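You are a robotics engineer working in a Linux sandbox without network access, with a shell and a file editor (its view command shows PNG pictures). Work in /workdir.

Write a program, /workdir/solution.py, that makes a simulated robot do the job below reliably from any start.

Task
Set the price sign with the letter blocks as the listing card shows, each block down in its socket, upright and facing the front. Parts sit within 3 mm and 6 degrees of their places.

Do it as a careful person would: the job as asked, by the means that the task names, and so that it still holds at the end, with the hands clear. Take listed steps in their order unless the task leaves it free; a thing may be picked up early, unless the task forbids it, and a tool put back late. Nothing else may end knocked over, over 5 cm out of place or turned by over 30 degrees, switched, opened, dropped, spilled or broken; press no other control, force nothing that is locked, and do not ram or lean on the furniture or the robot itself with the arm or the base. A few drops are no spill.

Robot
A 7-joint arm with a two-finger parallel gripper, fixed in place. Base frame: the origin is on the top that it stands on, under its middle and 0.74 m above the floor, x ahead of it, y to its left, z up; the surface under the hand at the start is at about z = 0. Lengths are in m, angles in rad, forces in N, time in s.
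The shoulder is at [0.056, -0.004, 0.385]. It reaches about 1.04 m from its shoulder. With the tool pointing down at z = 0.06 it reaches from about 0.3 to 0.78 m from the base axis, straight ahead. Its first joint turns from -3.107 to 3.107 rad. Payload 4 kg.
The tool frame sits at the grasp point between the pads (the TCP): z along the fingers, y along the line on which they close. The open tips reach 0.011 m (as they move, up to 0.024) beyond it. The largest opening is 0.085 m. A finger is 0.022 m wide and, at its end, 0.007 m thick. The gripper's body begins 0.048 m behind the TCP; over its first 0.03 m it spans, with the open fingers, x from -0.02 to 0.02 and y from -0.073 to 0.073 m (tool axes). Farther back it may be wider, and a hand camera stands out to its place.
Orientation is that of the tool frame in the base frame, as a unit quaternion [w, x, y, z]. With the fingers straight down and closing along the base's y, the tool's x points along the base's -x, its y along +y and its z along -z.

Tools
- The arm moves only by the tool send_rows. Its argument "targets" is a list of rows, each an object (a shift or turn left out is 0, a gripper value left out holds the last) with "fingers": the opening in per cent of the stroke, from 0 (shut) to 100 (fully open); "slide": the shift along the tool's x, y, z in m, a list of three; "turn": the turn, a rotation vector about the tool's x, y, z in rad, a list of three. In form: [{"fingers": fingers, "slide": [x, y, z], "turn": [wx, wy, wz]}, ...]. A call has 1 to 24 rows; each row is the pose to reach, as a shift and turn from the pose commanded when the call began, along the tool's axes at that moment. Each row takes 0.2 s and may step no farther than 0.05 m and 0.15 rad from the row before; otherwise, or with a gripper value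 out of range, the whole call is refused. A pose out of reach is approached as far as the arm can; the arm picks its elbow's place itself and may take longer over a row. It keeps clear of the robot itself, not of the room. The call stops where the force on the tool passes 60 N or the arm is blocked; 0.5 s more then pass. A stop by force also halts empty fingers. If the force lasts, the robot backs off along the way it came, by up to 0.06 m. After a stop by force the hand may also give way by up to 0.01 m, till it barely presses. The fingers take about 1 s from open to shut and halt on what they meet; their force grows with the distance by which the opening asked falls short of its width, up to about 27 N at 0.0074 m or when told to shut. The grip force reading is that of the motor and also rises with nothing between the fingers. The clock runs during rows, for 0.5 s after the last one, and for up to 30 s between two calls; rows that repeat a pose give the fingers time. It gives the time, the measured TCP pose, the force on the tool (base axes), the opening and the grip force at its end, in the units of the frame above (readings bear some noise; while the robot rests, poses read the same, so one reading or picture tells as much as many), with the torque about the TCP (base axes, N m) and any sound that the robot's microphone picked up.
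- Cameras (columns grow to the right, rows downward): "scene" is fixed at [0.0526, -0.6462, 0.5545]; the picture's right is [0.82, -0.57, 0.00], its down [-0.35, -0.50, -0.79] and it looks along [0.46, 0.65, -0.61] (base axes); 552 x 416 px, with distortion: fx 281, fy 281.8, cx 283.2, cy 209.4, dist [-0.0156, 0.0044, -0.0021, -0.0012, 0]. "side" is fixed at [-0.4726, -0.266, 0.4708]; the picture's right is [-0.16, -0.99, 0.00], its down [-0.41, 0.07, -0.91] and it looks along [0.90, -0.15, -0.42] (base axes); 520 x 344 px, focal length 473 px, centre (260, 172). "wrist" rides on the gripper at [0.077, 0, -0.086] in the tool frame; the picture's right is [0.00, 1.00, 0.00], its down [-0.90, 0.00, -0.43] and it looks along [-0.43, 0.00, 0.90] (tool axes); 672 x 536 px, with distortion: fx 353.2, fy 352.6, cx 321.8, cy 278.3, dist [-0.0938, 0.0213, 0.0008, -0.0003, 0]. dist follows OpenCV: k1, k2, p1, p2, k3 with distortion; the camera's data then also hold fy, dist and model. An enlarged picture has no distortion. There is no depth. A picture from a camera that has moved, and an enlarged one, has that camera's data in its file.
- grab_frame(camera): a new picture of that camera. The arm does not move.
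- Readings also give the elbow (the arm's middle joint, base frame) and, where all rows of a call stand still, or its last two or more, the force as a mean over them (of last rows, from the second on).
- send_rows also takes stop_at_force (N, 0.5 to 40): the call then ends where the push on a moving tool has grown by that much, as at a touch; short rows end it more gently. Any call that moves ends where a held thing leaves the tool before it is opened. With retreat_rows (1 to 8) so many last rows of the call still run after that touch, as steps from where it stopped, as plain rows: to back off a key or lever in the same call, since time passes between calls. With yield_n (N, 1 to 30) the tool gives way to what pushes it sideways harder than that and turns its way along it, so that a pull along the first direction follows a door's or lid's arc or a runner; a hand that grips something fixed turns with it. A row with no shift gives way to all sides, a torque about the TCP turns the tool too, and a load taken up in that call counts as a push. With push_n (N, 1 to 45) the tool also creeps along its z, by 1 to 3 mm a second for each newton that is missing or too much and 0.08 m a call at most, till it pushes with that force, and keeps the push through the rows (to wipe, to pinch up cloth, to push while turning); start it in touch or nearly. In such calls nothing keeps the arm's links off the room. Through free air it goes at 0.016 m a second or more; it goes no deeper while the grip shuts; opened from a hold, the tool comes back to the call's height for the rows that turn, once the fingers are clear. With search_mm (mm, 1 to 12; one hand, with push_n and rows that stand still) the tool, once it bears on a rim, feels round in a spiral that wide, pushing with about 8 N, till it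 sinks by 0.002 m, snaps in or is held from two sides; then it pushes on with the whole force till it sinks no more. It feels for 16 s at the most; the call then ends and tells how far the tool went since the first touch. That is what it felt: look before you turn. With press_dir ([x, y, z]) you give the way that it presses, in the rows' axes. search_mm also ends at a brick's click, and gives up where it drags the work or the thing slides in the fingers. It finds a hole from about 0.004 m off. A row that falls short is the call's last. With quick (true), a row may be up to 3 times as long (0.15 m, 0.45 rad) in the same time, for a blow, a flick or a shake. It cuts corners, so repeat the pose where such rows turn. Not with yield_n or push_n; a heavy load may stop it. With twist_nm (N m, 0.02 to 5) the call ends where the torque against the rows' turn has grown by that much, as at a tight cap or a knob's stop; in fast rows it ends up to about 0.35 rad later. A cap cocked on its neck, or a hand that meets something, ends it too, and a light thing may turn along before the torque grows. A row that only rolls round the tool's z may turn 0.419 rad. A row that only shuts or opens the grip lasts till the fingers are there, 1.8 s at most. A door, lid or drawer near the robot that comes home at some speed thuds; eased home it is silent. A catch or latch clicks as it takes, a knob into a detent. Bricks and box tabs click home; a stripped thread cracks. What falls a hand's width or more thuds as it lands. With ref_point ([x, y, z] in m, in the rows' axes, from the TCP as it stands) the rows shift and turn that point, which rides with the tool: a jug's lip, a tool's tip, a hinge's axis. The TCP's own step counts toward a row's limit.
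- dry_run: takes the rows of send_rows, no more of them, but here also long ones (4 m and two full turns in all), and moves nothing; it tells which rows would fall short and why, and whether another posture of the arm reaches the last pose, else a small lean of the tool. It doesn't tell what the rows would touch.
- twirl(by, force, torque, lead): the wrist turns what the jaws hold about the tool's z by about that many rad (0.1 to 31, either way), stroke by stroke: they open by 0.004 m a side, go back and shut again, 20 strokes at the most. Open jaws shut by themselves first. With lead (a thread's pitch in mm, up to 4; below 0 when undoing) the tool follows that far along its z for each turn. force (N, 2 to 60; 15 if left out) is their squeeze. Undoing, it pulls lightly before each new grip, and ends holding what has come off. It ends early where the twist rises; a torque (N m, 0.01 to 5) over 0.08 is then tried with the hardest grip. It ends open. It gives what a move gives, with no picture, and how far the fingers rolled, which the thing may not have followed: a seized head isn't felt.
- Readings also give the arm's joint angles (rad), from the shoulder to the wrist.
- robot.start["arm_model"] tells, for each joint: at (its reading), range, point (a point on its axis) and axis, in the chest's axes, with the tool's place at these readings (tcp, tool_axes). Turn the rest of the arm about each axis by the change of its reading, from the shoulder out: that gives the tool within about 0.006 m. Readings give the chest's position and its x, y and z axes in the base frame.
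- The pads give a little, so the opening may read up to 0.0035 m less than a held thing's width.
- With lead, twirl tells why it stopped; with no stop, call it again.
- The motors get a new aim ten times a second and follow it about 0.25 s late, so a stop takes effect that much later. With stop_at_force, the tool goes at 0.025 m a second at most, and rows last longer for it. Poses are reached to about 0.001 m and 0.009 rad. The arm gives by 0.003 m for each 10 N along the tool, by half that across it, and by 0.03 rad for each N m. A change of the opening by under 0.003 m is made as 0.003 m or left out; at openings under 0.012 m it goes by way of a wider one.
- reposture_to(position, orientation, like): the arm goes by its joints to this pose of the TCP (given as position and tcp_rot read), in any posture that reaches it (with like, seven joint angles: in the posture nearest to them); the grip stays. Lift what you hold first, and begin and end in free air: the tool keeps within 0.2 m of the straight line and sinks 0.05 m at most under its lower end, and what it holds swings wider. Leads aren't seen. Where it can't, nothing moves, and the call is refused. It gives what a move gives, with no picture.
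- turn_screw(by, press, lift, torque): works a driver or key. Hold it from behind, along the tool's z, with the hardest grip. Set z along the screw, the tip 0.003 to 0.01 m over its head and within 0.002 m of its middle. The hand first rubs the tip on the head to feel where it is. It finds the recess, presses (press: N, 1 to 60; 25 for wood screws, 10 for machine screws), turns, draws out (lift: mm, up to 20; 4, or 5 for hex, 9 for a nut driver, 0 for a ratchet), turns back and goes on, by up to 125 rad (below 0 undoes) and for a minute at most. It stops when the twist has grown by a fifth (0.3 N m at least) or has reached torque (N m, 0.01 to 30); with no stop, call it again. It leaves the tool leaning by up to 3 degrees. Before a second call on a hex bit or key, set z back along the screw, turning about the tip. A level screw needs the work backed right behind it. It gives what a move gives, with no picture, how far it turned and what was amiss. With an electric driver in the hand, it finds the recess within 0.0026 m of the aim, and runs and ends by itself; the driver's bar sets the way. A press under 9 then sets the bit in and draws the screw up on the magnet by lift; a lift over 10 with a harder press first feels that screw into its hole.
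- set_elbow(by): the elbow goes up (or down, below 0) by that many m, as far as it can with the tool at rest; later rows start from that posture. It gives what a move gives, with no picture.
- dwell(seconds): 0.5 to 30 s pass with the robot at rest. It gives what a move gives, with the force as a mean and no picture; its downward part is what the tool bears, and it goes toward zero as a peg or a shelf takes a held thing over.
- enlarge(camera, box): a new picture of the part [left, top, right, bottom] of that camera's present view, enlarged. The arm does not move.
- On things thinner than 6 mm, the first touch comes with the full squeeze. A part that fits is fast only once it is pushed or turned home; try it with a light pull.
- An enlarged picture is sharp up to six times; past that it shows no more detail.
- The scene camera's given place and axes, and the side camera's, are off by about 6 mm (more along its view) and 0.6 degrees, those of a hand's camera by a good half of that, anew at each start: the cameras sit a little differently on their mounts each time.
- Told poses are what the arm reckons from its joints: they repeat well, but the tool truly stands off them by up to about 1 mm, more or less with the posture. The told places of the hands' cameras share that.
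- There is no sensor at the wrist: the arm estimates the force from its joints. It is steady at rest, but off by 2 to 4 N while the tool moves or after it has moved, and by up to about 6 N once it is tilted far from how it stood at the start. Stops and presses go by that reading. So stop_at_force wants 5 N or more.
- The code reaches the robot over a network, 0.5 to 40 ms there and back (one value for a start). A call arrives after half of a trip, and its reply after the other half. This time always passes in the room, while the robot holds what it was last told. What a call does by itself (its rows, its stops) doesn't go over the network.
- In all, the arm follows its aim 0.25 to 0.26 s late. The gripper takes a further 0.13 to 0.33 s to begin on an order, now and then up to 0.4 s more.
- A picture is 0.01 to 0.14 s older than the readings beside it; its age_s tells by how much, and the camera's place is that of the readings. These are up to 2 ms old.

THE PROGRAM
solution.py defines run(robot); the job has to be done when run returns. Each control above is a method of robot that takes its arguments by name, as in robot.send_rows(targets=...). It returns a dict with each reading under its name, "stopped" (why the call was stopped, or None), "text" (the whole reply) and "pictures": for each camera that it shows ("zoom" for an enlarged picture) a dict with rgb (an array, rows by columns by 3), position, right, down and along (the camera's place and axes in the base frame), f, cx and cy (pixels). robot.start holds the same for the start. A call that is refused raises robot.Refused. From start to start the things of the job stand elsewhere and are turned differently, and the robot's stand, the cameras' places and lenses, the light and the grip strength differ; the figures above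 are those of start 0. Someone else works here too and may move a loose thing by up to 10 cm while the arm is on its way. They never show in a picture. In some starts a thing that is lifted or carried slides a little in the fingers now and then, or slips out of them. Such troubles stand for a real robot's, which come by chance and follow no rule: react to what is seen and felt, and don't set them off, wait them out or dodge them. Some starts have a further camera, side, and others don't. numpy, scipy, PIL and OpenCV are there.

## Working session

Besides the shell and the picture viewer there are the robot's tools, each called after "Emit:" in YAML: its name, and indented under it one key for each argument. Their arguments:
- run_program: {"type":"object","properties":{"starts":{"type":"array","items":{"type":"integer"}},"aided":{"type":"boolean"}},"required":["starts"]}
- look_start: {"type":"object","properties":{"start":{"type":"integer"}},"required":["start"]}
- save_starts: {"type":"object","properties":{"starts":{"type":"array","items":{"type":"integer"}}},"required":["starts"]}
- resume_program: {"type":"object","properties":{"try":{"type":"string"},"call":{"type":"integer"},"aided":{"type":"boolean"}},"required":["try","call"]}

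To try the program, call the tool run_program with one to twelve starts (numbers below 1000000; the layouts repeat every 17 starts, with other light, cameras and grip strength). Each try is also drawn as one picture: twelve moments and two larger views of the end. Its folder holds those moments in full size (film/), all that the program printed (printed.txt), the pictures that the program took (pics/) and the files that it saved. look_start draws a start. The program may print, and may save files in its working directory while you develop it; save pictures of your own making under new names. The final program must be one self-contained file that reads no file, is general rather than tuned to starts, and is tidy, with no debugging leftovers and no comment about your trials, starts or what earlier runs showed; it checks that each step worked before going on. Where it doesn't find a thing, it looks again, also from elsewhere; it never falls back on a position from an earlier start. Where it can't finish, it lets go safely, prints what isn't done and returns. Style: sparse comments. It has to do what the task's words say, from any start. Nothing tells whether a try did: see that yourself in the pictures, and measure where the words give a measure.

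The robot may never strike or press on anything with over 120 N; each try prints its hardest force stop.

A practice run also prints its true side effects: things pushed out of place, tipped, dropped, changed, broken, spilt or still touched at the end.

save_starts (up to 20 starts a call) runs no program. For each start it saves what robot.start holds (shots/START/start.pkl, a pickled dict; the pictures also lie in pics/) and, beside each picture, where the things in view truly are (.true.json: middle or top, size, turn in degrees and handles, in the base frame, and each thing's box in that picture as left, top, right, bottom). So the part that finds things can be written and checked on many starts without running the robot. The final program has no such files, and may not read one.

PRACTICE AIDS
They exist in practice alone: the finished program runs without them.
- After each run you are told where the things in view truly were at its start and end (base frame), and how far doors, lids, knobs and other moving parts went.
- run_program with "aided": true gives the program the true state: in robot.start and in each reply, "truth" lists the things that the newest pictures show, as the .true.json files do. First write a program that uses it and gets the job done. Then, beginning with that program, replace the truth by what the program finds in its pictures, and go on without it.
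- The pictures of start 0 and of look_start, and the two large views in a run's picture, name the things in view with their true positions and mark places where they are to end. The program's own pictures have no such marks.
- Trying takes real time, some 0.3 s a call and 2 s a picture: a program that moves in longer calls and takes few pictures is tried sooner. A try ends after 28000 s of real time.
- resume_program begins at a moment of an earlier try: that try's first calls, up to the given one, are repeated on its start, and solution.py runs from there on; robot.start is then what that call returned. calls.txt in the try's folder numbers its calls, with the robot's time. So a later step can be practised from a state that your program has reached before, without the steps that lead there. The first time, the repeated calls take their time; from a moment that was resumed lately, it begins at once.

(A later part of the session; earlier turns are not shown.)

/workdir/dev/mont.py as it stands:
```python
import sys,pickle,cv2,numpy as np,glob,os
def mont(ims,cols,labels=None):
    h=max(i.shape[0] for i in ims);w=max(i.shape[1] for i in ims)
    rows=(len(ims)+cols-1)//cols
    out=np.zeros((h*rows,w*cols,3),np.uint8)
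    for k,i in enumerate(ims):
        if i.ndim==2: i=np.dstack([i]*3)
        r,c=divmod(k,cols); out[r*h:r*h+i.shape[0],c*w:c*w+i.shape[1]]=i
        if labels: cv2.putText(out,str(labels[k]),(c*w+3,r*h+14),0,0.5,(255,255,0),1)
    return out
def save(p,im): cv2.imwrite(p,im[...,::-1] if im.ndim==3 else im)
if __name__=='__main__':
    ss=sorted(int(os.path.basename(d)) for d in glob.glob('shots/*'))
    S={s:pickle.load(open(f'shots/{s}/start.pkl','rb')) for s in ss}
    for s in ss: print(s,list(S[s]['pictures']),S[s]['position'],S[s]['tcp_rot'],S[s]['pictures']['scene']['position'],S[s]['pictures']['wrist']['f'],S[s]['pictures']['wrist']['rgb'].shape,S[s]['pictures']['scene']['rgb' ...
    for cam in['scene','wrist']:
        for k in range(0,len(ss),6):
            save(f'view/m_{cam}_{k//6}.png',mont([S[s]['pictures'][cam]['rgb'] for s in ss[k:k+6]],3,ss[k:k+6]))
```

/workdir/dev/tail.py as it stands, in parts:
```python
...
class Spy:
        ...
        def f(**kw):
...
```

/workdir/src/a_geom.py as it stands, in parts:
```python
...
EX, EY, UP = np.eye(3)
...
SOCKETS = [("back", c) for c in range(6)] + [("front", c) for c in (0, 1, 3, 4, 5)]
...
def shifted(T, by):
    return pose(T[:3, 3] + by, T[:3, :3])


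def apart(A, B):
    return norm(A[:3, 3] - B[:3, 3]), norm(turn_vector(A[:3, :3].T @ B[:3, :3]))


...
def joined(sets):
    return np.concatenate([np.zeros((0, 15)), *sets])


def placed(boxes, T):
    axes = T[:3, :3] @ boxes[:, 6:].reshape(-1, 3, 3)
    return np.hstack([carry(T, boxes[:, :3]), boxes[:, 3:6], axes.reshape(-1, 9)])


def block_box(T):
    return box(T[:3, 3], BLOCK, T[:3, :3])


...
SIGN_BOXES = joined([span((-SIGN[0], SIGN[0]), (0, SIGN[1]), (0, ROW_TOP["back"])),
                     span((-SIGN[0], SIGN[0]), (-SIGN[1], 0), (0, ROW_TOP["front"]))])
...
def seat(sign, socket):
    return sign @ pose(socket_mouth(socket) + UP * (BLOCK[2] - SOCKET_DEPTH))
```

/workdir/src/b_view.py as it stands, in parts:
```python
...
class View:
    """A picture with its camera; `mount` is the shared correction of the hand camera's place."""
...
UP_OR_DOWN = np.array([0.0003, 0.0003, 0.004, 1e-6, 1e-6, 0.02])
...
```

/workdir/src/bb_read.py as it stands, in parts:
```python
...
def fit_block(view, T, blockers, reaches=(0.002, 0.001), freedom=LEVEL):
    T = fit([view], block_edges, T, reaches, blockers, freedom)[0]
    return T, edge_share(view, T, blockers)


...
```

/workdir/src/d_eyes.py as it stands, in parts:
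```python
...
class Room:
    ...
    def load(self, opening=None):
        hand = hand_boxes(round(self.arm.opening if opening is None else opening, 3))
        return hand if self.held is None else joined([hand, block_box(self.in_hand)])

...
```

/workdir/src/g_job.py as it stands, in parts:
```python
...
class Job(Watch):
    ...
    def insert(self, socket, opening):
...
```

```bash
cd /workdir; grep -c "PUSH [0-9]" runs/0{18,19,2*,30}_*/log.txt 2>/dev/null | grep -v ":0"; echo; ls runs/0{18,19,2*,30}_*/log.txt | wc -l; echo; for r in 37 43 57 60 62; do echo == $r; grep -v "hold d\|  pre\|note_spares\|STOP [0-9]*: touch\| pick \|release off" runs/030_start$r/log.txt | cut -c1-170 | tail -n +5 | head -48; done
```

```text
runs/018_start35/log.txt:2
runs/018_start37/log.txt:1
runs/018_start38/log.txt:2
runs/018_start39/log.txt:1
runs/019_start102/log.txt:1
runs/019_start49/log.txt:1
runs/019_start53/log.txt:1
runs/020_start56/log.txt:2
runs/020_start57/log.txt:1
runs/020_start58/log.txt:2
runs/021_start60/log.txt:2
runs/021_start63/log.txt:1
runs/022_start64/log.txt:1
runs/023_start57/log.txt:1
runs/025_start215/log.txt:1
runs/029_start37/log.txt:2
runs/029_start64/log.txt:1
runs/030_start34/log.txt:12

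61

== 37
  58.6 #37 examine X X [786.7, 19.3, 27.0] -> X True 1.0 True
  69.9 #41 examine $ $ [305.9, -39.0, 27.0] -> $ True 0.99 True
  76.5 #44 examine 8 8 [663.0, -42.3, 27.0] -> 8 True 0.94 True
 107.3 #62 LEAN 1 [0.0, 4.0, 0.0]
 110.2 #65 inspect 
 117.3 #69   NOT DOWN [532.8, -45.3, 28.5]
 120.5 #72   NOT DOWN [533.3, -45.5, 29.0]
 125.0 #75 observe [483.1, -19.8, -0.0] gone [('1', [533.0, -45.3, 28.7])] new 
 125.0 #75   NOT DOWN [533.0, -45.3, 28.7]
 125.0 #75 search 1
 125.0 #75 comb ([533.0, -46.0], True, {})
 128.9 #78 observe [533.3, -45.5, 48.0] gone [] new ?~_(532,-42,34)0.00
 133.7 #81 observe [533.3, -45.5, 48.0] gone [('?', [532.9, -41.8, 33.3])] new 
 140.4 #85   leaning [533.5, -49.8, 31.3] tilt 62 ('digit one block', [-1.5, 0.2, 0.3], 63)
 140.4 #85 search -> True
 161.8 #88 free_spot -> [506.6, -157.9, -0.0]
 167.1 #91   sign True [0.5, -0.9, 0.6] -1.7
 185.9 #103 observe [506.6, -157.9, 19.0] gone [('1', [506.6, -157.9, 19.0])] new 1(503,-158,19)1.00
 214.9 #120 PUSH None [520.3, 31.8, 87.1] [-0.7, 1.4, 8.7]
 216.4 #121 PUSH None [520.4, 31.7, 87.1] [-0.3, 1.3, 8.7]
 242.8 #138   sign True [-1.4, 0.5, -0.4] -5.5
 308.1 #182 LEAN S [4.0, 0.0, 0.0]
 310.7 #185 observe [444.5, -60.7, 29.2] gone [('S', [444.4, -60.7, 29.3])] new ?~_(442,-61,34)0.00
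 310.7 #185 inspect 
 315.5 #188 observe [482.8, -19.4, 0.3] gone [('?', [441.7, -61.5, 33.0])] new 
 315.5 #188 search S
 315.5 #188 comb ([182.0, 84.0], True, {})
 330.0 #197 comb ([147.0, 44.0], False, {})
 342.2 #200 comb ([305.0, 71.0], False, {})
 345.9 #203 comb ([175.0, -114.0], False, {})
 350.9 #206 comb ([-11.0, 16.0], False, {})
 350.9 #206 comb ([332.0, -86.0], False, {})
 354.0 #209 observe [332.2, -86.5, 48.0] gone [] new ?~(437,-61,41)0.00
 359.3 #212 observe [332.2, -86.5, 48.0] gone [('?', [437.0, -60.9, 41.0])] new 
 366.1 #216 comb ([17.0, -141.0], False, {})
 377.1 #219 comb ([147.0, 44.0], True, {})
 392.1 #229 comb ([305.0, 71.0], True, {})
 403.1 #232 observe [304.7, 71.2, 48.0] gone [('a', [182.3, 23.7, 27.0])] new a(182,21,27)1.00
 414.4 #239 comb ([175.0, -114.0], True, {})
 436.6 #250 comb ([-11.0, 16.0], True, {})
 436.6 #250 comb ([332.0, -86.0], True, {})
 447.2 #253 observe [332.2, -86.5, 48.0] gone [] new ?~(437,-61,41)0.00 $~(414,-65,41)0.92
 451.8 #256 observe [332.2, -86.5, 48.0] gone [('?', [436.8, -60.9, 41.0]), ('$', [413.6, -65.0, 41.0])] new 
 458.6 #260 comb ([17.0, -141.0], True, {})
 480.2 #267 STRAIGHTEN [-0.243, -0.052, 1.162, 2.443, 0.19, 0.843, -2.562] -> [-0.239, 0.396, 0.04, 1.546, -0.017, 1.201, 0.016]
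 490.4 #274 comb ([462.0, 99.0], True, {})
 490.4 #275 DRY would fall short: row 12, 13, 14, 15, 16, 17, 18, 19 (row 12: joint 4 at its end (1 is at the shoulder); short by 0.035 m and 0.087 rad; another posture o
 490.4 #276 DRY would fall short: row 9, 10, 11, 12, 13, 14, 15, 16, 17, 18, 19, 20, 21, 22, 23, 24 (row 9: joint 4 at its end (1 is at the shoulder); short by 0.015 m an
== 43
  57.0 #37 examine X X [786.8, 3.5, 27.0] -> X True 1.0 True
  69.8 #42 examine $ $ [293.0, -48.1, 27.0] -> $ True 0.98 True
  77.5 #45 examine 8 8 [659.1, -50.4, 27.0] -> 8 True 0.93 True
 106.4 #61 PUSH None [534.0, -79.8, 56.4] [-2.9, 2.1, 9.1]
 115.1 #65 STRAIGHTEN [-0.787, 1.033, -0.901, 1.689, 0.843, 0.867, 1.087] -> [-0.469, 0.833, -0.314, 1.703, 0.162, 0.658, 1.635]
 140.8 #81 PUSH None [538.6, 0.6, 91.0] [-1.3, 1.6, 8.4]
 142.3 #82 PUSH None [538.6, 0.6, 91.0] [0.1, 1.5, 7.7]
 150.2 #89 LEAN E [1.4, 1.4, 0.0]
 153.5 #92 inspect 
 191.1 #114 LEAN J [0.0, 4.0, 0.0]
 191.1 #114   (silent)
 193.7 #117 observe [418.1, -3.1, 51.3] gone [('J', [418.0, -3.0, 51.5])] new 
 193.7 #117 search J
 193.7 #117 comb ([230.0, 13.0], True, {})
 201.0 #121 STRAIGHTEN [1.34, 0.305, 1.049, 2.48, -0.248, 0.613, -1.976] -> [1.213, 0.262, 0.874, 2.477, -0.147, 0.595, -2.108]
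 210.0 #127 comb ([178.0, 96.0], False, {})
 226.8 #129 JOINTS [-0.97, -0.075, -1.97, 2.386, 0.066, 0.827, -2.325]
 226.8 #130 comb ([169.0, -64.0], False, {})
 228.9 #131 JOINTS [-0.97, -0.073, -1.97, 2.386, 0.066, 0.827, -2.325]
 238.1 #133 STRAIGHTEN [-0.97, -0.075, -1.97, 2.386, 0.066, 0.827, -2.325] -> [-0.321, 0.38, 0.002, 1.567, -0.002, 1.192, 0.007]
 242.3 #136 comb ([338.0, 87.0], False, {})
 246.6 #139 comb ([329.0, -72.0], False, {})
 249.8 #142 comb ([18.0, 104.0], False, {})
 249.8 #142 comb ([10.0, -56.0], False, {})
 249.8 #142 comb ([178.0, 96.0], True, {})
 270.3 #153 comb ([169.0, -64.0], True, {})
 296.3 #164 comb ([338.0, 87.0], True, {})
 305.8 #165 STRAIGHTEN [-1.121, 0.569, 1.272, 2.426, -0.546, 1.272, 0.389] -> [-1.559, 0.34, 0.593, 2.416, -0.412, 1.073, 0.003]
 305.8 #166 DRY would fall short: row 9, 10, 11, 12, 13, 14, 15, 16, 17, 18, 19, 20, 21 (row 9: joint 4 at its end (1 is at the shoulder); short by 0.037 m and 0.105 rad;
 305.8 #167 DRY would fall short: row 7, 8, 9, 10, 11, 12, 13, 14, 15, 16, 17, 18, 19 (row 7: joint 4 at its end (1 is at the shoulder); short by 0.012 m and 0.035 rad; a
 319.2 #174 observe [337.6, 87.3, 48.0] gone [] new ?~_(420,-1,56)0.00
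 324.7 #177 observe [337.6, 87.3, 48.0] gone [('?', [419.8, -0.9, 56.0])] new 
 324.7 #177 comb ([329.0, -72.0], True, {})
 344.4 #186   leaning [417.4, -6.6, 53.6] tilt 67 ('letter j block', [-0.6, 0.4, 0.6], 64)
 344.4 #186 search -> True
 363.2 #189 free_spot -> [483.8, -180.7, 0.0]
 413.4 #220 PUSH None [453.7, -73.3, 53.1] [-2.3, 0.5, 9.1]
 417.8 #223 LEAN S [-4.0, 0.0, 0.0]
 417.8 #223   (silent)
 420.6 #226 observe [444.0, -72.3, 29.2] gone [('S', [444.9, -72.7, 29.3])] new 
 420.6 #226 search S
 420.6 #226 comb ([169.0, 75.0], True, {})
 427.4 #229 JOINTS [-1.395, 0.08, -1.522, 2.416, -0.017, 0.843, 2.449]
 429.6 #231 JOINTS [-1.395, 0.08, -1.52, 2.416, -0.017, 0.843, 2.449]
 436.8 #233 STRAIGHTEN [-1.395, 0.08, -1.522, 2.416, -0.017, 0.843, 2.449] -> [-0.328, 0.382, -0.009, 1.566, 0.003, 1.194, -0.002]
 444.6 #239 comb ([178.0, 95.0], False, {})
 453.0 #242 comb ([170.0, -65.0], False, {})
 458.1 #245 comb ([18.0, 102.0], False, {})
== 57
  45.9 #33 survey -> [([243.2, 34.0], [96.0, 96.0], 90), ([723.3, 6.8], [96.7, 96.4], 5)]
  52.4 #36 examine $ $ [304.1, -29.4, 27.0] -> $ True 0.99 True
  61.5 #40 examine 8 8 [669.4, -57.2, 27.0] -> 8 True 0.99 True
  95.8 #59 LEAN 1 [-3.0, 0.0, 0.0]
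  98.4 #62 inspect 
 105.5 #66 observe [480.3, 22.2, 0.5] gone [('1', [525.1, -12.4, 29.1])] new 
 105.5 #66   NOT DOWN [525.1, -12.4, 29.1]
 108.8 #69 observe [480.4, 22.0, 0.1] gone [] new ?~_(529,-13,34)0.86
 108.8 #69   NOT DOWN [525.1, -12.4, 29.1]
 113.3 #72   NOT DOWN [525.1, -12.4, 29.1]
 113.3 #72 search 1
 113.3 #72 comb ([525.0, -12.0], True, {})
 122.2 #78 observe [525.0, -12.2, 48.0] gone [('?', [527.3, -11.7, 34.0])] new ?~_(534,-13,34)0.00
 128.9 #82 observe [525.0, -12.2, 48.0] gone [('?', [533.5, -13.0, 34.7])] new 
 128.9 #82   leaning [529.6, -11.6, 31.6] tilt 68 ('digit one block', [-0.4, 0.4, -0.4], 67)
 128.9 #82 search -> True
 147.4 #85 free_spot -> [479.8, -117.7, 0.0]
 153.2 #88   sign True [-0.2, 1.2, -0.6] -0.7
 180.5 #101 JOINTS [-1.068, 1.086, -0.044, 1.97, -1.213, 0.904, 3.023]
 187.9 #103 STRAIGHTEN [-1.689, 1.484, -1.016, 1.948, 0.524, 0.454, 1.487] -> [-0.171, 0.333, 0.014, 1.639, -0.005, 1.171, 0.01]
 202.7 #113   sign True [-1.3, -1.2, -0.9] -1.5
 231.5 #131   sign True [1.7, -0.2, 0.7] 4.0
 242.8 #138 PUSH None [495.6, -9.7, 54.7] [-3.1, 0.4, 10.1]
 271.9 #157 PUSH None [408.8, 55.5, 80.1] [1.1, -0.2, 10.9]
 275.9 #161 inspect 
 350.4 #210 STOP 6: the held thing left the tool F [-0.7, -0.2, -0.8] [515.5, -35.4, 130.9]
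 350.4 #210 TEXT heard: thud
 350.4 #210 STUCK step the arm stopped on its way (stopped in row 6: the held thing left the tool; the commanded pose is now the measured one)
 351.9 #211 search 1
 351.9 #211 comb ([516.0, -35.0], True, {})
 353.7 #214   sign True [0.5, 1.8, 0.4] -0.6
 353.7 #214 observe [515.5, -35.4, 48.0] gone [] new ?~_(455,-91,12)0.00
 364.4 #221   sign True [-0.3, -0.7, 1.5] -3.3
 373.8 #224   sign True [0.9, -2.4, 0.7] -2.1
 373.8 #224 examine 1 ? [456.5, -92.6, 12.0] -> 1 True 0.96 True
 373.8 #224 search -> True
 379.0 #227 free_spot -> [560.7, -120.8, 0.0]
 388.3 #230   sign False [0.0, 0.0, 0.0] 0.0
 388.3 #230 find_sign_again 
 391.7 #234 find_sign_again -> ([480.8, 22.6, 0.0], np.float64(-0.3))
 391.7 #234 STUCK step the sign has been moved
 395.8 #237 free_spot -> [560.1, -117.8, -0.0]
 426.0 #255 free_spot -> [441.4, -117.5, 0.0]
 480.2 #289 LEAN 1 [0.0, -4.0, 0.0]
 482.8 #292 observe [525.1, -11.0, 29.2] gone [('1', [525.3, -11.3, 29.0])] new 
 482.8 #292 inspect 
 500.3 #302   sign True [-0.1, -1.3, 0.2] 0.5
 500.3 #302 observe [480.5, 23.0, 0.0] gone [] new ?~(523,-15,41)0.62
== 60
  57.5 #37 examine X X [786.5, 4.9, 27.0] -> X True 1.0 True
  70.7 #42 examine $ $ [293.1, -47.2, 27.0] -> $ True 0.98 True
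  77.3 #45 examine 8 8 [658.7, -49.3, 27.0] -> 8 True 0.99 True
 139.1 #80 PUSH None [538.2, 2.5, 78.9] [-2.6, 2.0, 8.6]
 143.2 #83 LEAN E [1.4, 1.4, 0.0]
 146.5 #86   sign True [-0.3, -1.2, -0.2] -6.5
 146.5 #86 inspect 
 154.7 #90   sign True [-1.1, 1.1, -0.4] -4.7
 184.9 #109 LEAN J [0.0, 4.0, 0.0]
 184.9 #109   (silent)
 187.8 #112 observe [417.9, -2.9, 51.2] gone [('J', [418.0, -3.0, 51.4])] new 
 187.8 #112 search J
 187.8 #112 comb ([230.0, 13.0], True, {})
 203.0 #121 comb ([178.0, 96.0], False, {})
 217.1 #123 JOINTS [-0.735, -0.171, -1.642, 2.381, -0.072, 0.84, -2.129]
 217.1 #124 comb ([169.0, -64.0], False, {})
 219.6 #125 JOINTS [-0.871, -0.093, -1.84, 2.382, 0.03, 0.831, -2.265]
 228.9 #127 STRAIGHTEN [-0.735, -0.171, -1.642, 2.381, -0.072, 0.84, -2.129] -> [-0.33, 0.382, -0.01, 1.562, 0.005, 1.201, 0.0]
 233.1 #130 comb ([338.0, 87.0], False, {})
 237.0 #133 comb ([329.0, -72.0], False, {})
 240.5 #136 comb ([18.0, 104.0], False, {})
 240.5 #136 comb ([10.0, -55.0], False, {})
 240.5 #136 comb ([178.0, 96.0], True, {})
 244.8 #139 observe [177.9, 96.0, 48.0] gone [('S', [166.7, 75.9, 27.0])] new S~(169,75,27)1.00
 261.2 #147 observe [177.9, 96.0, 48.0] gone [('b', [289.7, 15.4, 27.0])] new b(295,15,27)0.98
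 261.2 #147 comb ([169.0, -64.0], True, {})
 273.2 #150 observe [169.4, -63.8, 48.0] gone [('b', [294.9, 15.0, 27.0])] new b(292,16,27)1.00
 287.2 #158 comb ([338.0, 87.0], True, {})
 296.7 #159 STRAIGHTEN [-1.133, 0.588, 1.271, 2.435, -0.564, 1.271, 0.421] -> [-1.504, 0.367, 0.675, 2.424, -0.442, 1.079, 0.065]
 296.7 #160 DRY would fall short: row 9, 10, 11, 12, 13, 14, 15, 16, 17, 18, 19, 20, 21, 22 (row 9: joint 4 at its end (1 is at the shoulder); short by 0.022 m and 0.07 r
 296.7 #161 DRY would fall short: row 7, 8, 9, 10, 11, 12, 13, 14, 15, 16, 17, 18, 19 (row 7: joint 4 at its end (1 is at the shoulder); short by 0.013 m and 0.035 rad; a
 315.9 #171 comb ([329.0, -72.0], True, {})
 325.2 #174 observe [329.2, -72.3, 48.0] gone [('$', [294.2, -45.3, 27.0])] new S$~(293,-48,27)0.97
 336.6 #180   leaning [415.8, -5.5, 53.6] tilt 65 ('letter j block', [-1.2, 1.5, 0.6], 64)
 336.6 #180 search -> True
 354.6 #183 free_spot -> [483.7, -180.7, 0.0]
 391.9 #203 examine $ S$ [292.6, -47.4, 27.0] -> $ True 0.97 True
 413.1 #214   sign True [-1.1, -0.6, -0.7] -1.7
 425.1 #222 LEAN S [-4.0, 0.0, 0.0]
 425.1 #222   (silent)
 427.9 #225 observe [442.9, -72.3, 29.3] gone [('S', [443.3, -72.7, 29.0])] new 
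 427.9 #225 search S
 427.9 #225 comb ([168.0, 76.0], True, {})
 442.5 #234 comb ([177.0, 95.0], False, {})
 450.5 #237 comb ([168.0, -64.0], False, {})
 455.5 #240 comb ([17.0, 104.0], False, {})
 455.5 #240 comb ([336.0, 87.0], False, {})
 459.5 #243 observe [336.5, 87.1, 48.0] gone [('b', [291.2, 16.0, 27.0])] new b(294,14,27)1.00
== 62
  53.1 #36 examine X X [777.3, 27.3, 27.0] -> X True 1.0 True
  60.6 #39 examine $ $ [302.1, -43.0, 27.0] -> $ True 0.99 True
  68.6 #42 examine 8 8 [658.1, -44.3, 27.0] -> 8 True 1.0 True
 104.5 #61 LEAN E [0.0, 4.0, 0.0]
 107.4 #64 observe [531.8, -7.6, 51.2] gone [('E', [532.2, -7.7, 51.0])] new 
 107.4 #64 inspect 
 107.4 #64 search E
 107.4 #64 comb ([179.0, -47.0], True, {})
 123.3 #74 comb ([162.0, -48.0], False, {})
 136.5 #77 comb ([321.0, -63.0], False, {})
 140.7 #80 comb ([176.0, 111.0], False, {})
 144.7 #83 observe [176.4, 110.9, 48.0] gone [('S', [173.8, 74.8, 27.0])] new S~(176,78,27)1.00
 154.2 #89 observe [176.4, 110.9, 48.0] gone [('c', [301.9, 19.8, 27.0])] new ?~(302,20,27)0.00
 154.2 #90 DRY would fall short: row 6, 7, 8, 9, 10, 11, 12, 13, 14, 15, 16, 17 (row 6: joint 4 at its end (1 is at the shoulder); short by 0.046 m and 0.087 rad; another
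 154.2 #91 DRY would fall short: row 7, 8, 9, 10, 11, 12, 13, 14, 15 (row 7: joint 4, 7 at its end (1 is at the shoulder); short by 0.06 m and 0.105 rad; another posture 
 165.9 #94 examine E ? [300.5, 19.0, 27.0] -> c True 1.0 True
 165.9 #94 comb ([148.0, -208.0], False, {})
 170.8 #97 comb ([3.0, -34.0], False, {})
 170.8 #97 comb ([336.0, 96.0], False, {})
 175.3 #100 comb ([162.0, -48.0], True, {})
 180.0 #103 observe [162.0, -48.5, 48.0] gone [('a', [242.4, -46.0, 27.0])] new a(240,-43,27)1.00
 191.4 #110 comb ([321.0, -63.0], True, {})
 202.7 #113 observe [321.4, -62.9, 48.0] gone [('J', [238.8, 19.3, 27.0])] new J(238,16,27)0.99
 214.4 #120 comb ([176.0, 111.0], True, {})
 226.9 #123 observe [176.4, 110.9, 48.0] gone [('d', [235.5, 78.2, 27.0]), ('J', [237.6, 16.6, 27.0])] new d(238,80,27)1.00 J(241,18,27)1.00
 236.7 #129 observe [176.4, 110.9, 48.0] gone [('c', [299.5, 18.7, 27.0])] new ?~(302,20,27)0.00
 236.7 #130 DRY would fall short: row 6, 7, 8, 9, 10, 11, 12, 13, 14, 15, 16, 17 (row 6: joint 4 at its end (1 is at the shoulder); short by 0.044 m and 0.087 rad; anothe
 236.7 #131 DRY would fall short: row 7, 8, 9, 10, 11, 12, 13, 14, 15, 16 (row 7: joint 4, 7 at its end (1 is at the shoulder); short by 0.061 m and 0.105 rad; another po
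 248.2 #134 examine E ? [300.8, 18.6, 27.0] -> c True 1.0 True
 248.2 #134 comb ([148.0, -208.0], True, {})
 266.7 #145 comb ([3.0, -34.0], True, {})
 266.7 #145 comb ([336.0, 96.0], True, {})
 266.7 #146 DRY would fall short: row 10, 11, 12, 13, 14, 15, 16, 17, 18, 19, 20, 21, 22 (row 10: joint 4 at its end (1 is at the shoulder); short by 0.01 m and 0.035 rad
 266.7 #147 DRY would fall short: row 9, 10, 11, 12, 13, 14, 15, 16, 17 (row 9: joint 4 at its end (1 is at the shoulder); short by 0.038 m and 0.087 rad; another posture
 266.7 #148 DRY would fall short: row 8 (row 8: joint 4 at its end (1 is at the shoulder); short by 0.058 m and 0.087 rad; another posture of the arm reaches the last pos
 288.2 #155 observe [335.8, 96.4, 48.0] gone [] new ?~(265,17,27)0.00
 294.0 #158 observe [335.8, 96.4, 48.0] gone [('?', [264.7, 17.2, 27.0])] new 
 294.0 #158 comb ([307.0, -222.0], True, {})
 316.9 #169 comb ([17.0, 125.0], True, {})
 316.9 #169 comb ([-12.0, -193.0], True, {})
 340.7 #180 comb ([137.0, -327.0], True, {})
 362.3 #190 comb ([481.0, -77.0], True, {})
 374.5 #194   sign True [-1.8, 0.7, 0.2] -0.9
 374.5 #194 observe [480.7, -77.3, 48.0] gone [] new ?~(530,-7,51)0.00
 378.0 #197 observe [480.7, -77.3, 48.0] gone [('?', [530.8, -7.0, 51.2])] new 
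 384.8 #201   sign True [-0.4, 0.6, -1.1] -0.5
 384.8 #201   leaning [530.1, -10.7, 53.1] tilt 57 ('letter e block', [-0.9, 0.3, 0.1], 58)
 384.8 #201 search -> True
```

```bash
cd /workdir; cat dev/t_seat.py; cat dev/m.py; cat > dev/t_205.py <<'E'
import sys,pickle; sys.path.insert(0,'dev')
from m import *
from mont import mont,save
ims=[]
for n in ('205_obs','223_obs','411_sign'):
    D=pickle.load(open(f'runs/030_start34/{n}.pkl','rb'))
    print(n,[(t['name'],np.round(t['centre'],4).tolist(),t['tilt']) for t in D['truth'] if 'dollar' in t['name']])
    v=View(D['pic'],D['mount'],D['hand']); sign=D['sign']
    S=[s for s in SOCKETS if any(apart(T,seat(sign,s))[0]<.003 for T in D['blocks'])]
    for s in S:
        sol=joined([placed(SIGN_BOXES,sign)]+[block_box(seat(sign,o)) for o in S if o!=s])
        T=seat(sign,s)
        print(s,[(round(f[1] or 0,2),round(1e3*(f[0][2,3]-T[2,3]),1)) for f in [fit_block(v,shifted(T,UP*.004*k),sol,freedom=UP_OR_DOWN) for k in range(4)]])
    ims.append(D['pic']['rgb'])
save('view/a.png',mont(ims,3))
E
python3 dev/t_205.py
```

```text
import sys; sys.path.insert(0,'dev'); sys.path.insert(0,'.')
from mont import *
from solution import *
TXT=dict(zip(SOCKETS,'JACKETXS$18'))
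def last_obs():
    for d in sorted(glob.glob('runs/0[12][0-9]_start*')):
        fs=sorted(glob.glob(d+'/*_obs.pkl'),key=lambda f:int(os.path.basename(f).split('_')[0]))
        if fs:
            D=pickle.load(open(fs[-1],'rb'))
            if abs(D['half']-0.11)<1e-6: yield d,D
if __name__=='__main__':
  for d,D in last_obs():
    v=View(D['pic'],D['mount'],D['hand']); sign=D['sign']; out=[]
    S=[s for s in SOCKETS if any(apart(T,seat(sign,s))[0]<.003 for T in D['blocks'])]
    for s in S:
        sol=joined([placed(SIGN_BOXES,sign)]+[block_box(seat(sign,o)) for o in S if o!=s])
        r=[fit_block(v,shifted(seat(sign,s),-UP*dz),sol,(0.002,0.001))[1] for dz in (0,)]
        T,sh=fit_block(v,seat(sign,s),sol,(0.002,0.001))
        out.append('%s%3.0f/%.1f'%(TXT[s],100*(sh or -.01),1e3*apart(T,seat(sign,s))[0]))
    print(d[5:].ljust(13),' '.join(out))
import sys; sys.path.insert(0,'/workdir/dev')
from mont import *
cols=int(sys.argv[1]); fs=sys.argv[2:]
save('/workdir/view/m.png',mont([cv2.imread(f)[...,::-1] for f in fs],cols,[os.path.basename(f)[:-4] for f in fs]))Traceback (most recent call last):
  File "/workdir/dev/t_205.py", line 2, in <module>
    from m import *
  File "/workdir/dev/m.py", line 3, in <module>
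    cols=int(sys.argv[1]); fs=sys.argv[2:]
             ~~~~~~~~^^^
IndexError: list index out of range
```

```bash
cd /workdir; sed -i 's/^from m import \*/from t_seat import */' dev/t_205.py; python3 dev/t_205.py
```

```text
205_obs [('dollar sign block', [0.299, -0.405, 0.032], 68)]
('back', 0) [(np.float64(0.98), np.float64(-0.4)), (np.float64(0.5), np.float64(4.3)), (np.float64(0.47), np.float64(7.9)), (np.float64(0.54), np.float64(11.3))]
('back', 2) [(np.float64(1.0), np.float64(-0.3)), (np.float64(0.65), np.float64(4.6)), (np.float64(0.61), np.float64(6.9)), (np.float64(0.49), np.float64(11.9))]
('front', 3) [(np.float64(0.71), np.float64(-1.3)), (np.float64(0.63), np.float64(1.7)), (np.float64(0.64), np.float64(10.8)), (np.float64(0.62), np.float64(10.9))]
223_obs [('dollar sign block', [0.299, -0.405, 0.032], 68)]
('back', 0) [(np.float64(0.89), np.float64(-0.1)), (np.float64(0.56), np.float64(3.3)), (np.float64(0.69), np.float64(9.4)), (np.float64(0.54), np.float64(10.6))]
('back', 2) [(np.float64(0.78), np.float64(0.1)), (np.float64(0.52), np.float64(3.4)), (np.float64(0.46), np.float64(8.2)), (np.float64(0.48), np.float64(10.9))]
('front', 1) [(np.float64(1.0), np.float64(0.3)), (np.float64(0.71), np.float64(4.1)), (np.float64(0.46), np.float64(9.6)), (np.float64(0.45), np.float64(11.2))]
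411_sign [('dollar sign block', [0.272, -0.374, 0.031], 58)]
('back', 0) [(np.float64(0.35), np.float64(1.1)), (np.float64(0.34), np.float64(3.5)), (np.float64(0.37), np.float64(7.6)), (np.float64(0.31), np.float64(10.3))]
('back', 2) [(0, np.float64(0.1)), (0, np.float64(4.5)), (0, np.float64(7.6)), (0, np.float64(8.3))]
('front', 1) [(np.float64(0.08), np.float64(3.6)), (np.float64(0.08), np.float64(4.3)), (np.float64(0.07), np.float64(7.6)), (np.float64(0.1), np.float64(13.7))]
('front', 3) [(0, np.float64(0.0)), (0, np.float64(4.0)), (0, np.float64(8.0)), (0, np.float64(12.0))]
```

View /workdir/view/a.png

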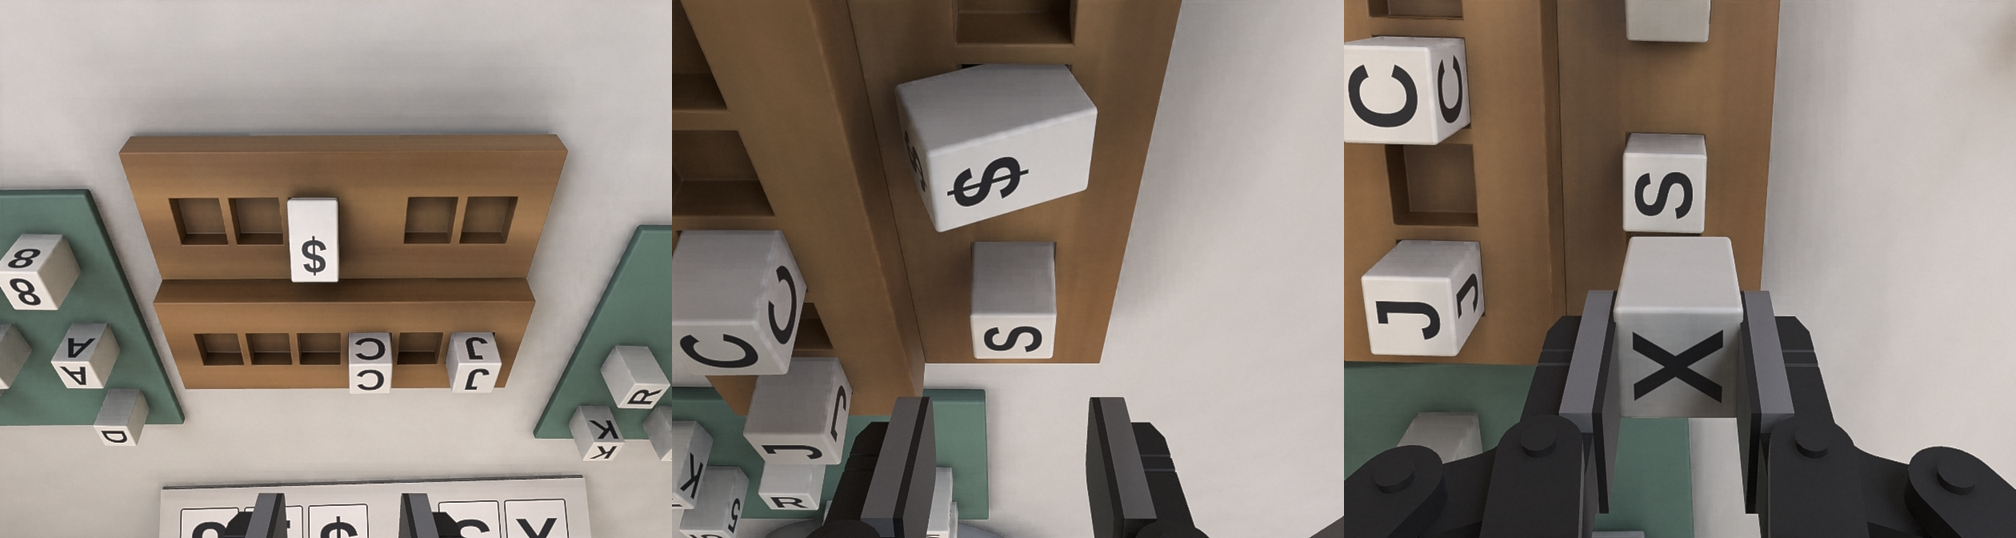

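```bash
cd /workdir; cat src/bb_read.py | sed -n 150,336p
```

```text
def inked(view, point):
    """The view with only the dark strokes left in it."""
    size = int(0.006 / view.pixel(point)) | 1
    light = cv2.GaussianBlur(view.levels[0].mean(2), (0, 0), 0.0002 / view.pixel(point))
    strokes = copy.copy(view)
    strokes.levels = {0: cv2.morphologyEx(light, cv2.MORPH_BLACKHAT, np.ones((size, size)))}
    return strokes


def take_print(view, T):
    """The glyphs that a block turns to the camera, as points in its frame and their ink; None if there is none."""
    eye = carry(inv(T), view.eye)
    faces = [grid(F, 0.0102, half - 0.002, 0.0004) for F, half in (FACES[k] for k in MARKED)
             if unit(eye - F[:3, 3]) @ F[:3, 2] > 0.2]
    if not faces:
        return None
    points = np.concatenate(faces)
    return points, inked(view, T[:3, 3]).sample(carry(T, points))


def follow_print(view, T, closing, points, marks):
    """The pose of a gripped block that brings its glyphs onto the picture's, and how well they then match."""
    strokes, axes = inked(view, T[:3, 3]), turn(UP * np.arctan2(-closing[0], closing[1]))

    def moved(step):
        return nudged(T, np.concatenate([axes @ step[:3], axes @ step[3:]]))

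    def plain(image, blur):
        image = cv2.GaussianBlur(np.minimum(image, np.percentile(image, 90)), (0, 0), blur).ravel()
        return unit(image - image.mean())

    def seen(step, blur):
        return plain(strokes.sample(carry(moved(step), points)), blur)

    rough = plain(marks, 2.5)
    step = max((np.array([0, 0, z, 0, 0, 0]) for z in np.arange(-16, 13) * 0.001),
               key=lambda s: seen(s, 2.5) @ rough - 5 * abs(s[2]))
    # One picture tells little about depth, so a slide between the pads is taken to be straight up or down.
    freedom = np.array([0.00005, 0.001, 0.004, 0.002, 0.0001, 0.01])
    for blur in (2.5, 2.5, 2.5, 1.2, 1.2, 1.2):
        wanted, now = plain(marks, blur), seen(step, blur)
        J = np.stack([(seen(step + d, blur) - seen(step - d, blur)) / 0.06 for d in np.diag(freedom) * 0.03], 1)
        noise = max(0.1 * norm(wanted - now), 0.01)
        step = step + freedom * np.linalg.solve(J.T @ J + noise ** 2 * np.eye(6),
                                                J.T @ (wanted - now) - noise ** 2 * step / freedom)
    return moved(step), now @ wanted


# ---------------------------------------------------------------- finding things

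def wooden_places(view, centre):
    """Level patches of wood colour that have about the sign's size, the likeliest first."""
    found = [(norm(half - SIGN), T) for least in (0.15, 0.22, 0.32, 0.42)
             for area, T, half in patches(view, functools.partial(is_wood, least=least),
                                          np.array([*centre[:2], 0.03]), 0.6, 0.003)
             if 0.012 < area < 0.05 and half[0] < 0.15]
    places = []
    for _, T in sorted(found, key=lambda f: f[0]):
        if all(norm((T - other)[:3, 3]) > 0.03 for other in places):
            places.append(T)
    return places


def sign_near(view, model, places):
    """The best fit of the sign from round these poses, or None."""
    best, most = None, 0.7
    for place, x, y in itertools.product(places, *[(0, -0.011, 0.011)] * 2):
        T, share, count = fit([view], model, place @ pose([x, y, 0]), (0.008, 0.005, 0.003, 0.002, 0.002),
                              NOTHING, LEVEL_ANY_HEIGHT)
        if share > most and count > 80:
            best, most = T, share
    return best


def spot_sign(view, centre, model):
    places = [T @ pose(R=turn(UP * flip)) for T in wooden_places(view, centre) for flip in (0, np.pi)]
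    T = sign_near(view, model, places)
    return None if T is None else shifted(T, -UP * T[2, 3])


def roughness(view, spot, half):
    """The strongest edges on the table round a spot; infinite if it is out of sight."""
    points = grid(pose(spot), half, half, 0.002)
    if not view.sees(points[::5, ::5].reshape(-1, 3), NOTHING).all():
        return np.inf
    colours = view.sample(points, 0.002 / view.pixel(spot))
    return np.percentile(np.abs(colours - cv2.GaussianBlur(colours, (0, 0), 2)).max(2), 99)


LYING = turn(EY * np.pi / 2)


def top_faces(view, centre, half, height, lying, most):
    """Places and turns at which a level plane shows the outline of a block's upper face."""
    step = 0.001
    points = grid(pose([*centre[:2], height]), half, half, step)
    colours = view.sample(points, 0.5 * step / view.pixel(centre))
    tint = colours - white_of(view)
    coarse = points[::4, ::4]
    free = view.sees(coarse.reshape(-1, 3), NOTHING).reshape(coarse.shape[:2]).astype(np.uint8)
    pale = (np.ptp(tint, axis=2) < 0.2) & (colours.mean(2) > np.log(45))
    pale &= cv2.resize(free, pale.shape, interpolation=cv2.INTER_NEAREST) > 0
    plausible = cv2.blur(pale.astype(np.float32), (17, 17)) > 0.45
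    gx, gy = (cv2.Scharr(colours, cv2.CV_32F, *d) / 16 for d in ((1, 0), (0, 1)))
    xx, xy, yy = (gx * gx).mean(2), (gx * gy).mean(2), (gy * gy).mean(2)
    best, best_angle = np.zeros(pale.shape, np.float32), np.zeros(pale.shape)
    size, middle = pale.shape, (pale.shape[0] // 2,) * 2
    sides = (19, 12) if lying else (12, 12)
    for angle in np.radians(np.arange(0, 180 if lying else 90, 7.5)):
        c, s = np.cos(angle), -np.sin(angle)
        across = [np.sqrt(np.maximum(xx * a * a + 2 * xy * a * b + yy * b * b, 0)) for a, b in ((c, s), (-s, c))]
        M = cv2.getRotationMatrix2D(middle, -np.degrees(angle), 1)
        score = 1
        for k in range(2):
            edge = np.maximum(across[k] - 1.5 * across[1 - k] - 0.006, 0)
            edge = cv2.warpAffine((edge / (edge + 0.04)).astype(np.float32), M, size)
            length = 2 * sides[1 - k] - 3
            edge = cv2.blur(edge, (1, length) if k == 0 else (length, 1))
            edge = cv2.dilate(edge, np.ones((1, 2) if k == 0 else (2, 1)))
            for way in (-1, 1):
                score = score * (np.roll(edge, way * sides[k], 1 - k) + 0.06)
        score = cv2.warpAffine(score ** 0.25, M, size, flags=cv2.INTER_LINEAR | cv2.WARP_INVERSE_MAP)
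        best_angle[score > best] = angle
        best = np.maximum(best, score)
    best *= plausible
    rows, columns = np.nonzero((best == cv2.dilate(best, np.ones((9, 9)))) & (best > 0.3))
    order = np.argsort(-best[rows, columns])[:most]
    return [(points[r, c], best_angle[r, c], best[r, c]) for r, c in zip(rows[order], columns[order])]


def support(view, point, sign):
    """The heights of what a block at that place may stand on."""
    if sign is not None:
        local = carry(inv(sign), point)
        if (np.abs(local[:2]) < SIGN).all():
            return [ROW_TOP["back" if local[1] > 0 else "front"]]
    around = grid(pose([*point[:2], BOARD_TOP]), 0.028, 0.028, 0.004)
    green = is_green(view.sample(around, 1), white_of(view))[view.within(around)]
    share = green.mean() if len(green) else 0
    return [BOARD_TOP] * int(share > 0.08) + [0.0] * int(share < 0.4)


def looks_pale(view, T, blockers):
    """Whether each face in sight has a block's colour."""
    white = white_of(view)
    for F, half in FACES:
        face = T @ F
        points = grid(face, 0.0095, half - 0.0025, 0.0019)
        shown = view.sees(points.reshape(-1, 3) + face[:3, 2] * 0.0005, blockers)
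        if unit(view.eye - face[:3, 3]) @ face[:3, 2] > 0.12 and shown.mean() > 0.25:
            colours = view.sample(points, 1).reshape(-1, 3)[shown]
            unprinted = colours[colours.mean(1) >= np.percentile(colours.mean(1), 35)]
            if is_pale(unprinted, white, shaded=face[2, 2] < 0.8).mean() < 0.7:
                return False
    return True


CLEARLY, HARDLY = 0.68, 0.42


def edge_share(view, T, blockers):
    """The share of a block's edges that show in the view; None if too few are in sight."""
    _, _, offsets, contrast = match_edges(view, block_edges, T, 0.0015, blockers)
    if len(offsets) < 20:
        return None
    near = np.abs(offsets) < max(0.0008, 1.2 * view.pixel(T[:3, 3]))
    return np.mean(near * np.interp(contrast, (0.015, 0.035), (0, 1)))


def fit_block(view, T, blockers, reaches=(0.002, 0.001), freedom=LEVEL):
    T = fit([view], block_edges, T, reaches, blockers, freedom)[0]
    return T, edge_share(view, T, blockers)


def block_at(view, T, blockers, **options):
    """The fitted pose if the view clearly shows a block there, else None."""
    T, share = fit_block(view, T, blockers, **options)
    return T if share and share > CLEARLY and looks_pale(view, T, blockers) else None


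def is_down(view, T, blockers):
    """Whether a slanted view shows a block upright at the bottom of its socket, rather than some way up."""
    fits = [fit_block(view, shifted(T, UP * 0.004 * k), blockers, freedom=UP_OR_DOWN) for k in range(4)]
    found, share = max(fits, key=lambda f: f[1] or 0)
    return (share or 0) > CLEARLY and found[2, 3] - T[2, 3] < 0.0025
```

```bash
cd /workdir; sed -n 1,150p src/bb_read.py
```

```text
# ---------------------------------------------------------------- reading

def ink(view, points, stroke):
    """How much darker than the paper around it each point is, in log units; `stroke` is in grid steps."""
    light = view.sample(points, 0.5).mean(2)
    size = int(stroke) | 1
    paper = cv2.morphologyEx(cv2.GaussianBlur(light, (0, 0), 1), cv2.MORPH_CLOSE, np.ones((size, size)))
    return np.maximum(paper - light, 0)


def signature(marks):
    """A glyph's shape freed of its place and size, and its aspect; None for a blank face."""
    strength = np.percentile(marks, 96)
    if strength < 0.3:
        return None
    count, labels, stats, _ = cv2.connectedComponentsWithStats((marks > strength / 2).astype(np.uint8))
    middle = labels[marks.shape[0] // 5:-marks.shape[0] // 5, marks.shape[1] // 5:-marks.shape[1] // 5]
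    inner = np.bincount(middle.ravel(), minlength=count)
    keep = (inner > 0.25 * stats[:, 4]) & (stats[:, 4] > 0.005 * marks.size) & (np.arange(count) > 0)
    if stats[keep, 4].sum() < 0.035 * marks.size:
        return None
    shape = np.clip(2 * marks / strength - 0.5, 0, 1) * cv2.dilate(keep[labels].astype(np.uint8), np.ones((3, 3)))
    m = cv2.moments(shape.astype(np.float32))
    spread = np.sqrt(np.array([m["mu20"], m["mu02"]]) / m["m00"]) + 1e-3
    x, y = np.meshgrid(*(m[k] / m["m00"] + np.linspace(-2.7, 2.7, 64) * s for k, s in zip(("m10", "m01"), spread)))
    shape = cv2.remap(shape.astype(np.float32), x.astype(np.float32), y.astype(np.float32), cv2.INTER_LINEAR)
    shape = cv2.GaussianBlur(shape, (0, 0), 1.5)[::2, ::2].ravel()
    return unit(shape - shape.mean()), np.log(spread[0] / spread[1])


def likeness(a, b):
    return float(a[0] @ b[0] - 0.5 * max(abs(a[1] - b[1]) - 0.08, 0))


def cell(socket):
    """A cell of the card, in the frame of the middle of the card's foot."""
    face = pose(R=turn(EX * (np.pi / 2 - CARD_LEAN)))
    return face @ pose([(socket[1] - 2.5) * CELL_PITCH, CELL_UP[socket[0]], 0])


def flat_pose(model, seen):
    """The level pose that takes the model's points nearest to the seen ones."""
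    a, b = (p[:, 0] + 1j * p[:, 1] for p in (model, seen))
    R = turn(UP * np.angle(np.sum((b - b.mean()) * np.conj(a - a.mean()))))
    return pose((seen.mean(0) - R @ model.mean(0)) * [1, 1, 0], R)


def find_card(view, guess):
    """The card's pose, from large glyphs that stand as the sign's sockets do."""
    points = grid(guess @ cell(("front", 2.5)) @ pose([0, 0.06, 0]), 0.55, 0.3, 0.0015)
    mask = (ink(view, points, 17) > 0.4) & view.within(points)
    mask = cv2.morphologyEx(mask.astype(np.uint8), cv2.MORPH_OPEN, np.ones((3, 3)))
    rays = np.array([points[y + h // 2, x + w // 2] - view.eye
                     for x, y, w, h, _ in cv2.connectedComponentsWithStats(mask)[2][1:]
                     if 17 < h < 60 and 6 < w < 50]).reshape(-1, 3)
    rays = rays[rays[:, 2] < -0.02]
    cells = np.array([cell(s)[:3, 3] for s in SOCKETS])
    seen = view.eye + rays[None] * ((cells[:, 2:] - view.eye[2]) / rays[:, 2])[..., None]
    best, least = None, 0.008
    for i, j in itertools.permutations(range(len(rays)), 2):
        if abs(norm(seen[0, i] - seen[5, j]) - 5 * CELL_PITCH) < 0.03:
            card = flat_pose(cells[[0, 5]], seen[[0, 5], [i, j]])
            nearest = seen[np.arange(len(cells)), norm(seen - carry(card, cells)[:, None]).argmin(1)]
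            card = flat_pose(cells, nearest)
            error = norm(nearest - carry(card, cells))
            if error.mean() < least and error.max() < 0.018:
                best, least = card, error.mean()
    return best


def read_card(view, card):
    glyphs = {s: signature(ink(view, grid(card @ cell(s), 0.03, 0.038, 0.0006), 36)) for s in SOCKETS}
    return glyphs if all(glyphs.values()) else None


def card_boxes(card):
    """The card with its prop, and the wall that it stands before."""
    face = placed(span((-CARD[0] / 2, CARD[0] / 2), (0, CARD[1]), (-0.07, 0.005)),
                  pose(R=turn(EX * (np.pi / 2 - CARD_LEAN))))
    return placed(joined([face, span((-0.22, 0.22), (0.1, 0.2), (0, 0.15)),
                          span((-0.7, 0.7), (0.19, 0.6), (0, 2))]), card)


# A block's faces as seen from outside: pose and half height. Its top and its front bear the glyph.
FACES = [(pose(UP * BLOCK[2]), BLOCK[0]), (pose(-UP * BLOCK[2], turn(EX * np.pi)), BLOCK[0])] + [
    (pose(R=turn(UP * k * np.pi / 2)) @ pose(-EY * BLOCK[1], turn(EX * np.pi / 2)), BLOCK[2]) for k in range(4)]
LABELS = [F @ pose(EY * (half - BLOCK[0]) * 0.9) for F, half in FACES]
MARKED = (0, 2)
SAME_SHAPE = [pose(R=turn(EX * flip) @ turn(UP * k * np.pi / 2)) for flip in (0, np.pi) for k in range(4)]


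def read_label(T, sights):
    """(seen, glyph) of the upper square of a face, from the view that shows it best."""
    coarse = grid(T, 0.009, 0.009, 0.0045).reshape(-1, 3) + T[:3, 2] * 0.0005
    best, most = None, 15
    for view, blockers, drift in sights:
        at = drift @ T
        slant = unit(view.eye - at[:3, 3]) @ at[:3, 2]
        pixels = slant * 0.024 / view.pixel(at[:3, 3])
        if slant > 0.25 and pixels > most and view.sees(carry(drift, coarse), blockers).all():
            best, most = (view, at), pixels
    if best is None:
        return False, None
    return True, signature(ink(best[0], grid(best[1], 0.0105, 0.0108, 0.0003), 27))


class Block:
    """A block's pose and how well its glyph matches each known one. Once `sure`, the pose has the glyph's axes."""

    def __init__(self, T, socket=None):
        self.T = T
        self.socket = socket
        self.sights = []
        self.scores = {}
        self.sure = False
        self.examined = set()
        self.shunned = []

    def shows(self, key):
        return key in self.scores and 1 - self.scores[key] < min(0.08, 2 * (1.002 - max(self.scores.values())))

    def label(self, F):
        return read_label(self.T @ F, [(v, b, then @ inv(self.T)) for v, b, then in self.sights])

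    def read(self, view, blockers, glyphs):
        """Adds a view, and tries each way round that the block may lie. Spare blocks are known by their tops alone."""
        self.sights = self.sights[-3:] + [(view, blockers, self.T)]
        options = []
        for S in SAME_SHAPE:
            faces = [self.label(S @ F) for F in LABELS]
            (_, top), (_, front) = (faces[k] for k in MARKED)
            plausible = all((glyph is not None) == (k in MARKED) for k, (seen, glyph) in enumerate(faces) if seen)
            scores = {}
            for key, glyph in glyphs.items():
                shown = [g for g in ([top, top, front] * plausible if key in SOCKETS else [top]) if g]
                if shown:
                    scores[key] = np.mean([likeness(glyph, g) for g in shown])
            if scores:
                options.append((S, scores))
        if not options:
            return
        S, self.scores = max(options, key=lambda o: max(o[1].values()))
        key = max(self.scores, key=self.scores.get)
        rival = max((scores.get(key, 0) for other, scores in options if other is not S), default=0)
        self.sure = sum(map(self.shows, glyphs)) == 1 and self.scores[key] - rival > (0.25 if key in SOCKETS else 0.08)
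        self.T = self.T @ S
        self.sights = [(v, b, then @ S) for v, b, then in self.sights]


def inked(view, point):
```

```bash
cd /workdir; for f in runs/02[0-9]_*/log.txt; do grep -H -B1 -A2 "PUSH [0-9]" $f | grep -v "hold d" | cut -c6-150 | grep "PUSH [0-9]\|release\|sign \|STUCK"; done
```

```text
020_start56/log.txt: 128.9 #78 PUSH 4 [512.1, 52.6, 79.9] [-2.1, 0.0, 0.3]
020_start56/log.txt- 128.9 #78 release off [-0.8, -4.5, -1.2]
020_start56/log.txt: 178.4 #101 PUSH 4 [403.1, 10.0, 87.8] [-0.1, -0.2, 10.2]
020_start56/log.txt- 181.1 #104   sign False [0.0, 0.0, 0.0] 0.0
020_start57/log.txt: 125.2 #78 PUSH 4 [525.0, 67.7, 78.4] [-0.2, -1.1, 1.6]
020_start57/log.txt- 125.2 #78 release off [0.1, 2.7, 0.4]
020_start58/log.txt: 155.3 #98 PUSH 4 [407.8, 34.4, 76.1] [-0.6, -0.3, -0.9]
020_start58/log.txt- 155.3 #98 release off [-3.1, 0.4, -1.2]
020_start58/log.txt: 483.2 #297 PUSH 4 [478.5, -46.0, 65.2] [2.2, -0.9, 2.2]
020_start58/log.txt- 483.2 #297 release off [-2.3, -0.4, 1.1]
021_start60/log.txt: 170.1 #102 PUSH 4 [422.7, -2.3, 72.2] [-0.8, -0.4, 2.9]
021_start60/log.txt- 170.1 #102 release off [-2.5, 0.2, 0.4]
021_start60/log.txt: 205.6 #124 PUSH 4 [450.9, -72.9, 52.0] [-0.2, -0.1, 2.2]
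021_start60/log.txt- 205.6 #124 release off [-1.5, -1.1, 0.3]
021_start63/log.txt:1018.0 #565 PUSH 4 [489.1, -58.7, 54.4] [2.1, 0.4, -1.2]
021_start63/log.txt-1018.0 #565 release off [-2.1, -0.7, -0.8]
022_start64/log.txt: 750.7 #438 PUSH 4 [523.1, 48.7, 77.5] [-1.0, 1.8, -0.4]
022_start64/log.txt- 750.7 #438 release off [-1.9, -0.6, -0.3]
023_start57/log.txt: 572.2 #362 PUSH 4 [464.0, 56.0, 77.0] [1.6, 0.8, 1.0]
023_start57/log.txt- 572.2 #362 release off [-0.5, 1.4, 1.9]
025_start215/log.txt: 286.5 #185 PUSH 4 [471.0, -0.1, 78.1] [-1.3, 0.6, 2.2]
025_start215/log.txt- 286.5 #185 release off [-0.8, 0.4, 0.9]
029_start37/log.txt: 229.2 #129 PUSH 4 [520.0, 31.8, 74.9] [0.7, 2.3, -0.4]
029_start37/log.txt- 229.2 #129 release off [0.2, 1.0, -1.1]
029_start37/log.txt: 707.0 #423 PUSH 4 [529.3, -51.3, 61.2] [10.1, -3.3, 6.7]
029_start37/log.txt- 708.2 #424 release off [-5.0, -4.4, 6.9]
029_start64/log.txt: 582.1 #359 PUSH 4 [449.9, -24.1, 60.2] [0.4, 0.0, -0.3]
029_start64/log.txt- 582.1 #359 release off [-3.7, 1.0, -0.7]
```

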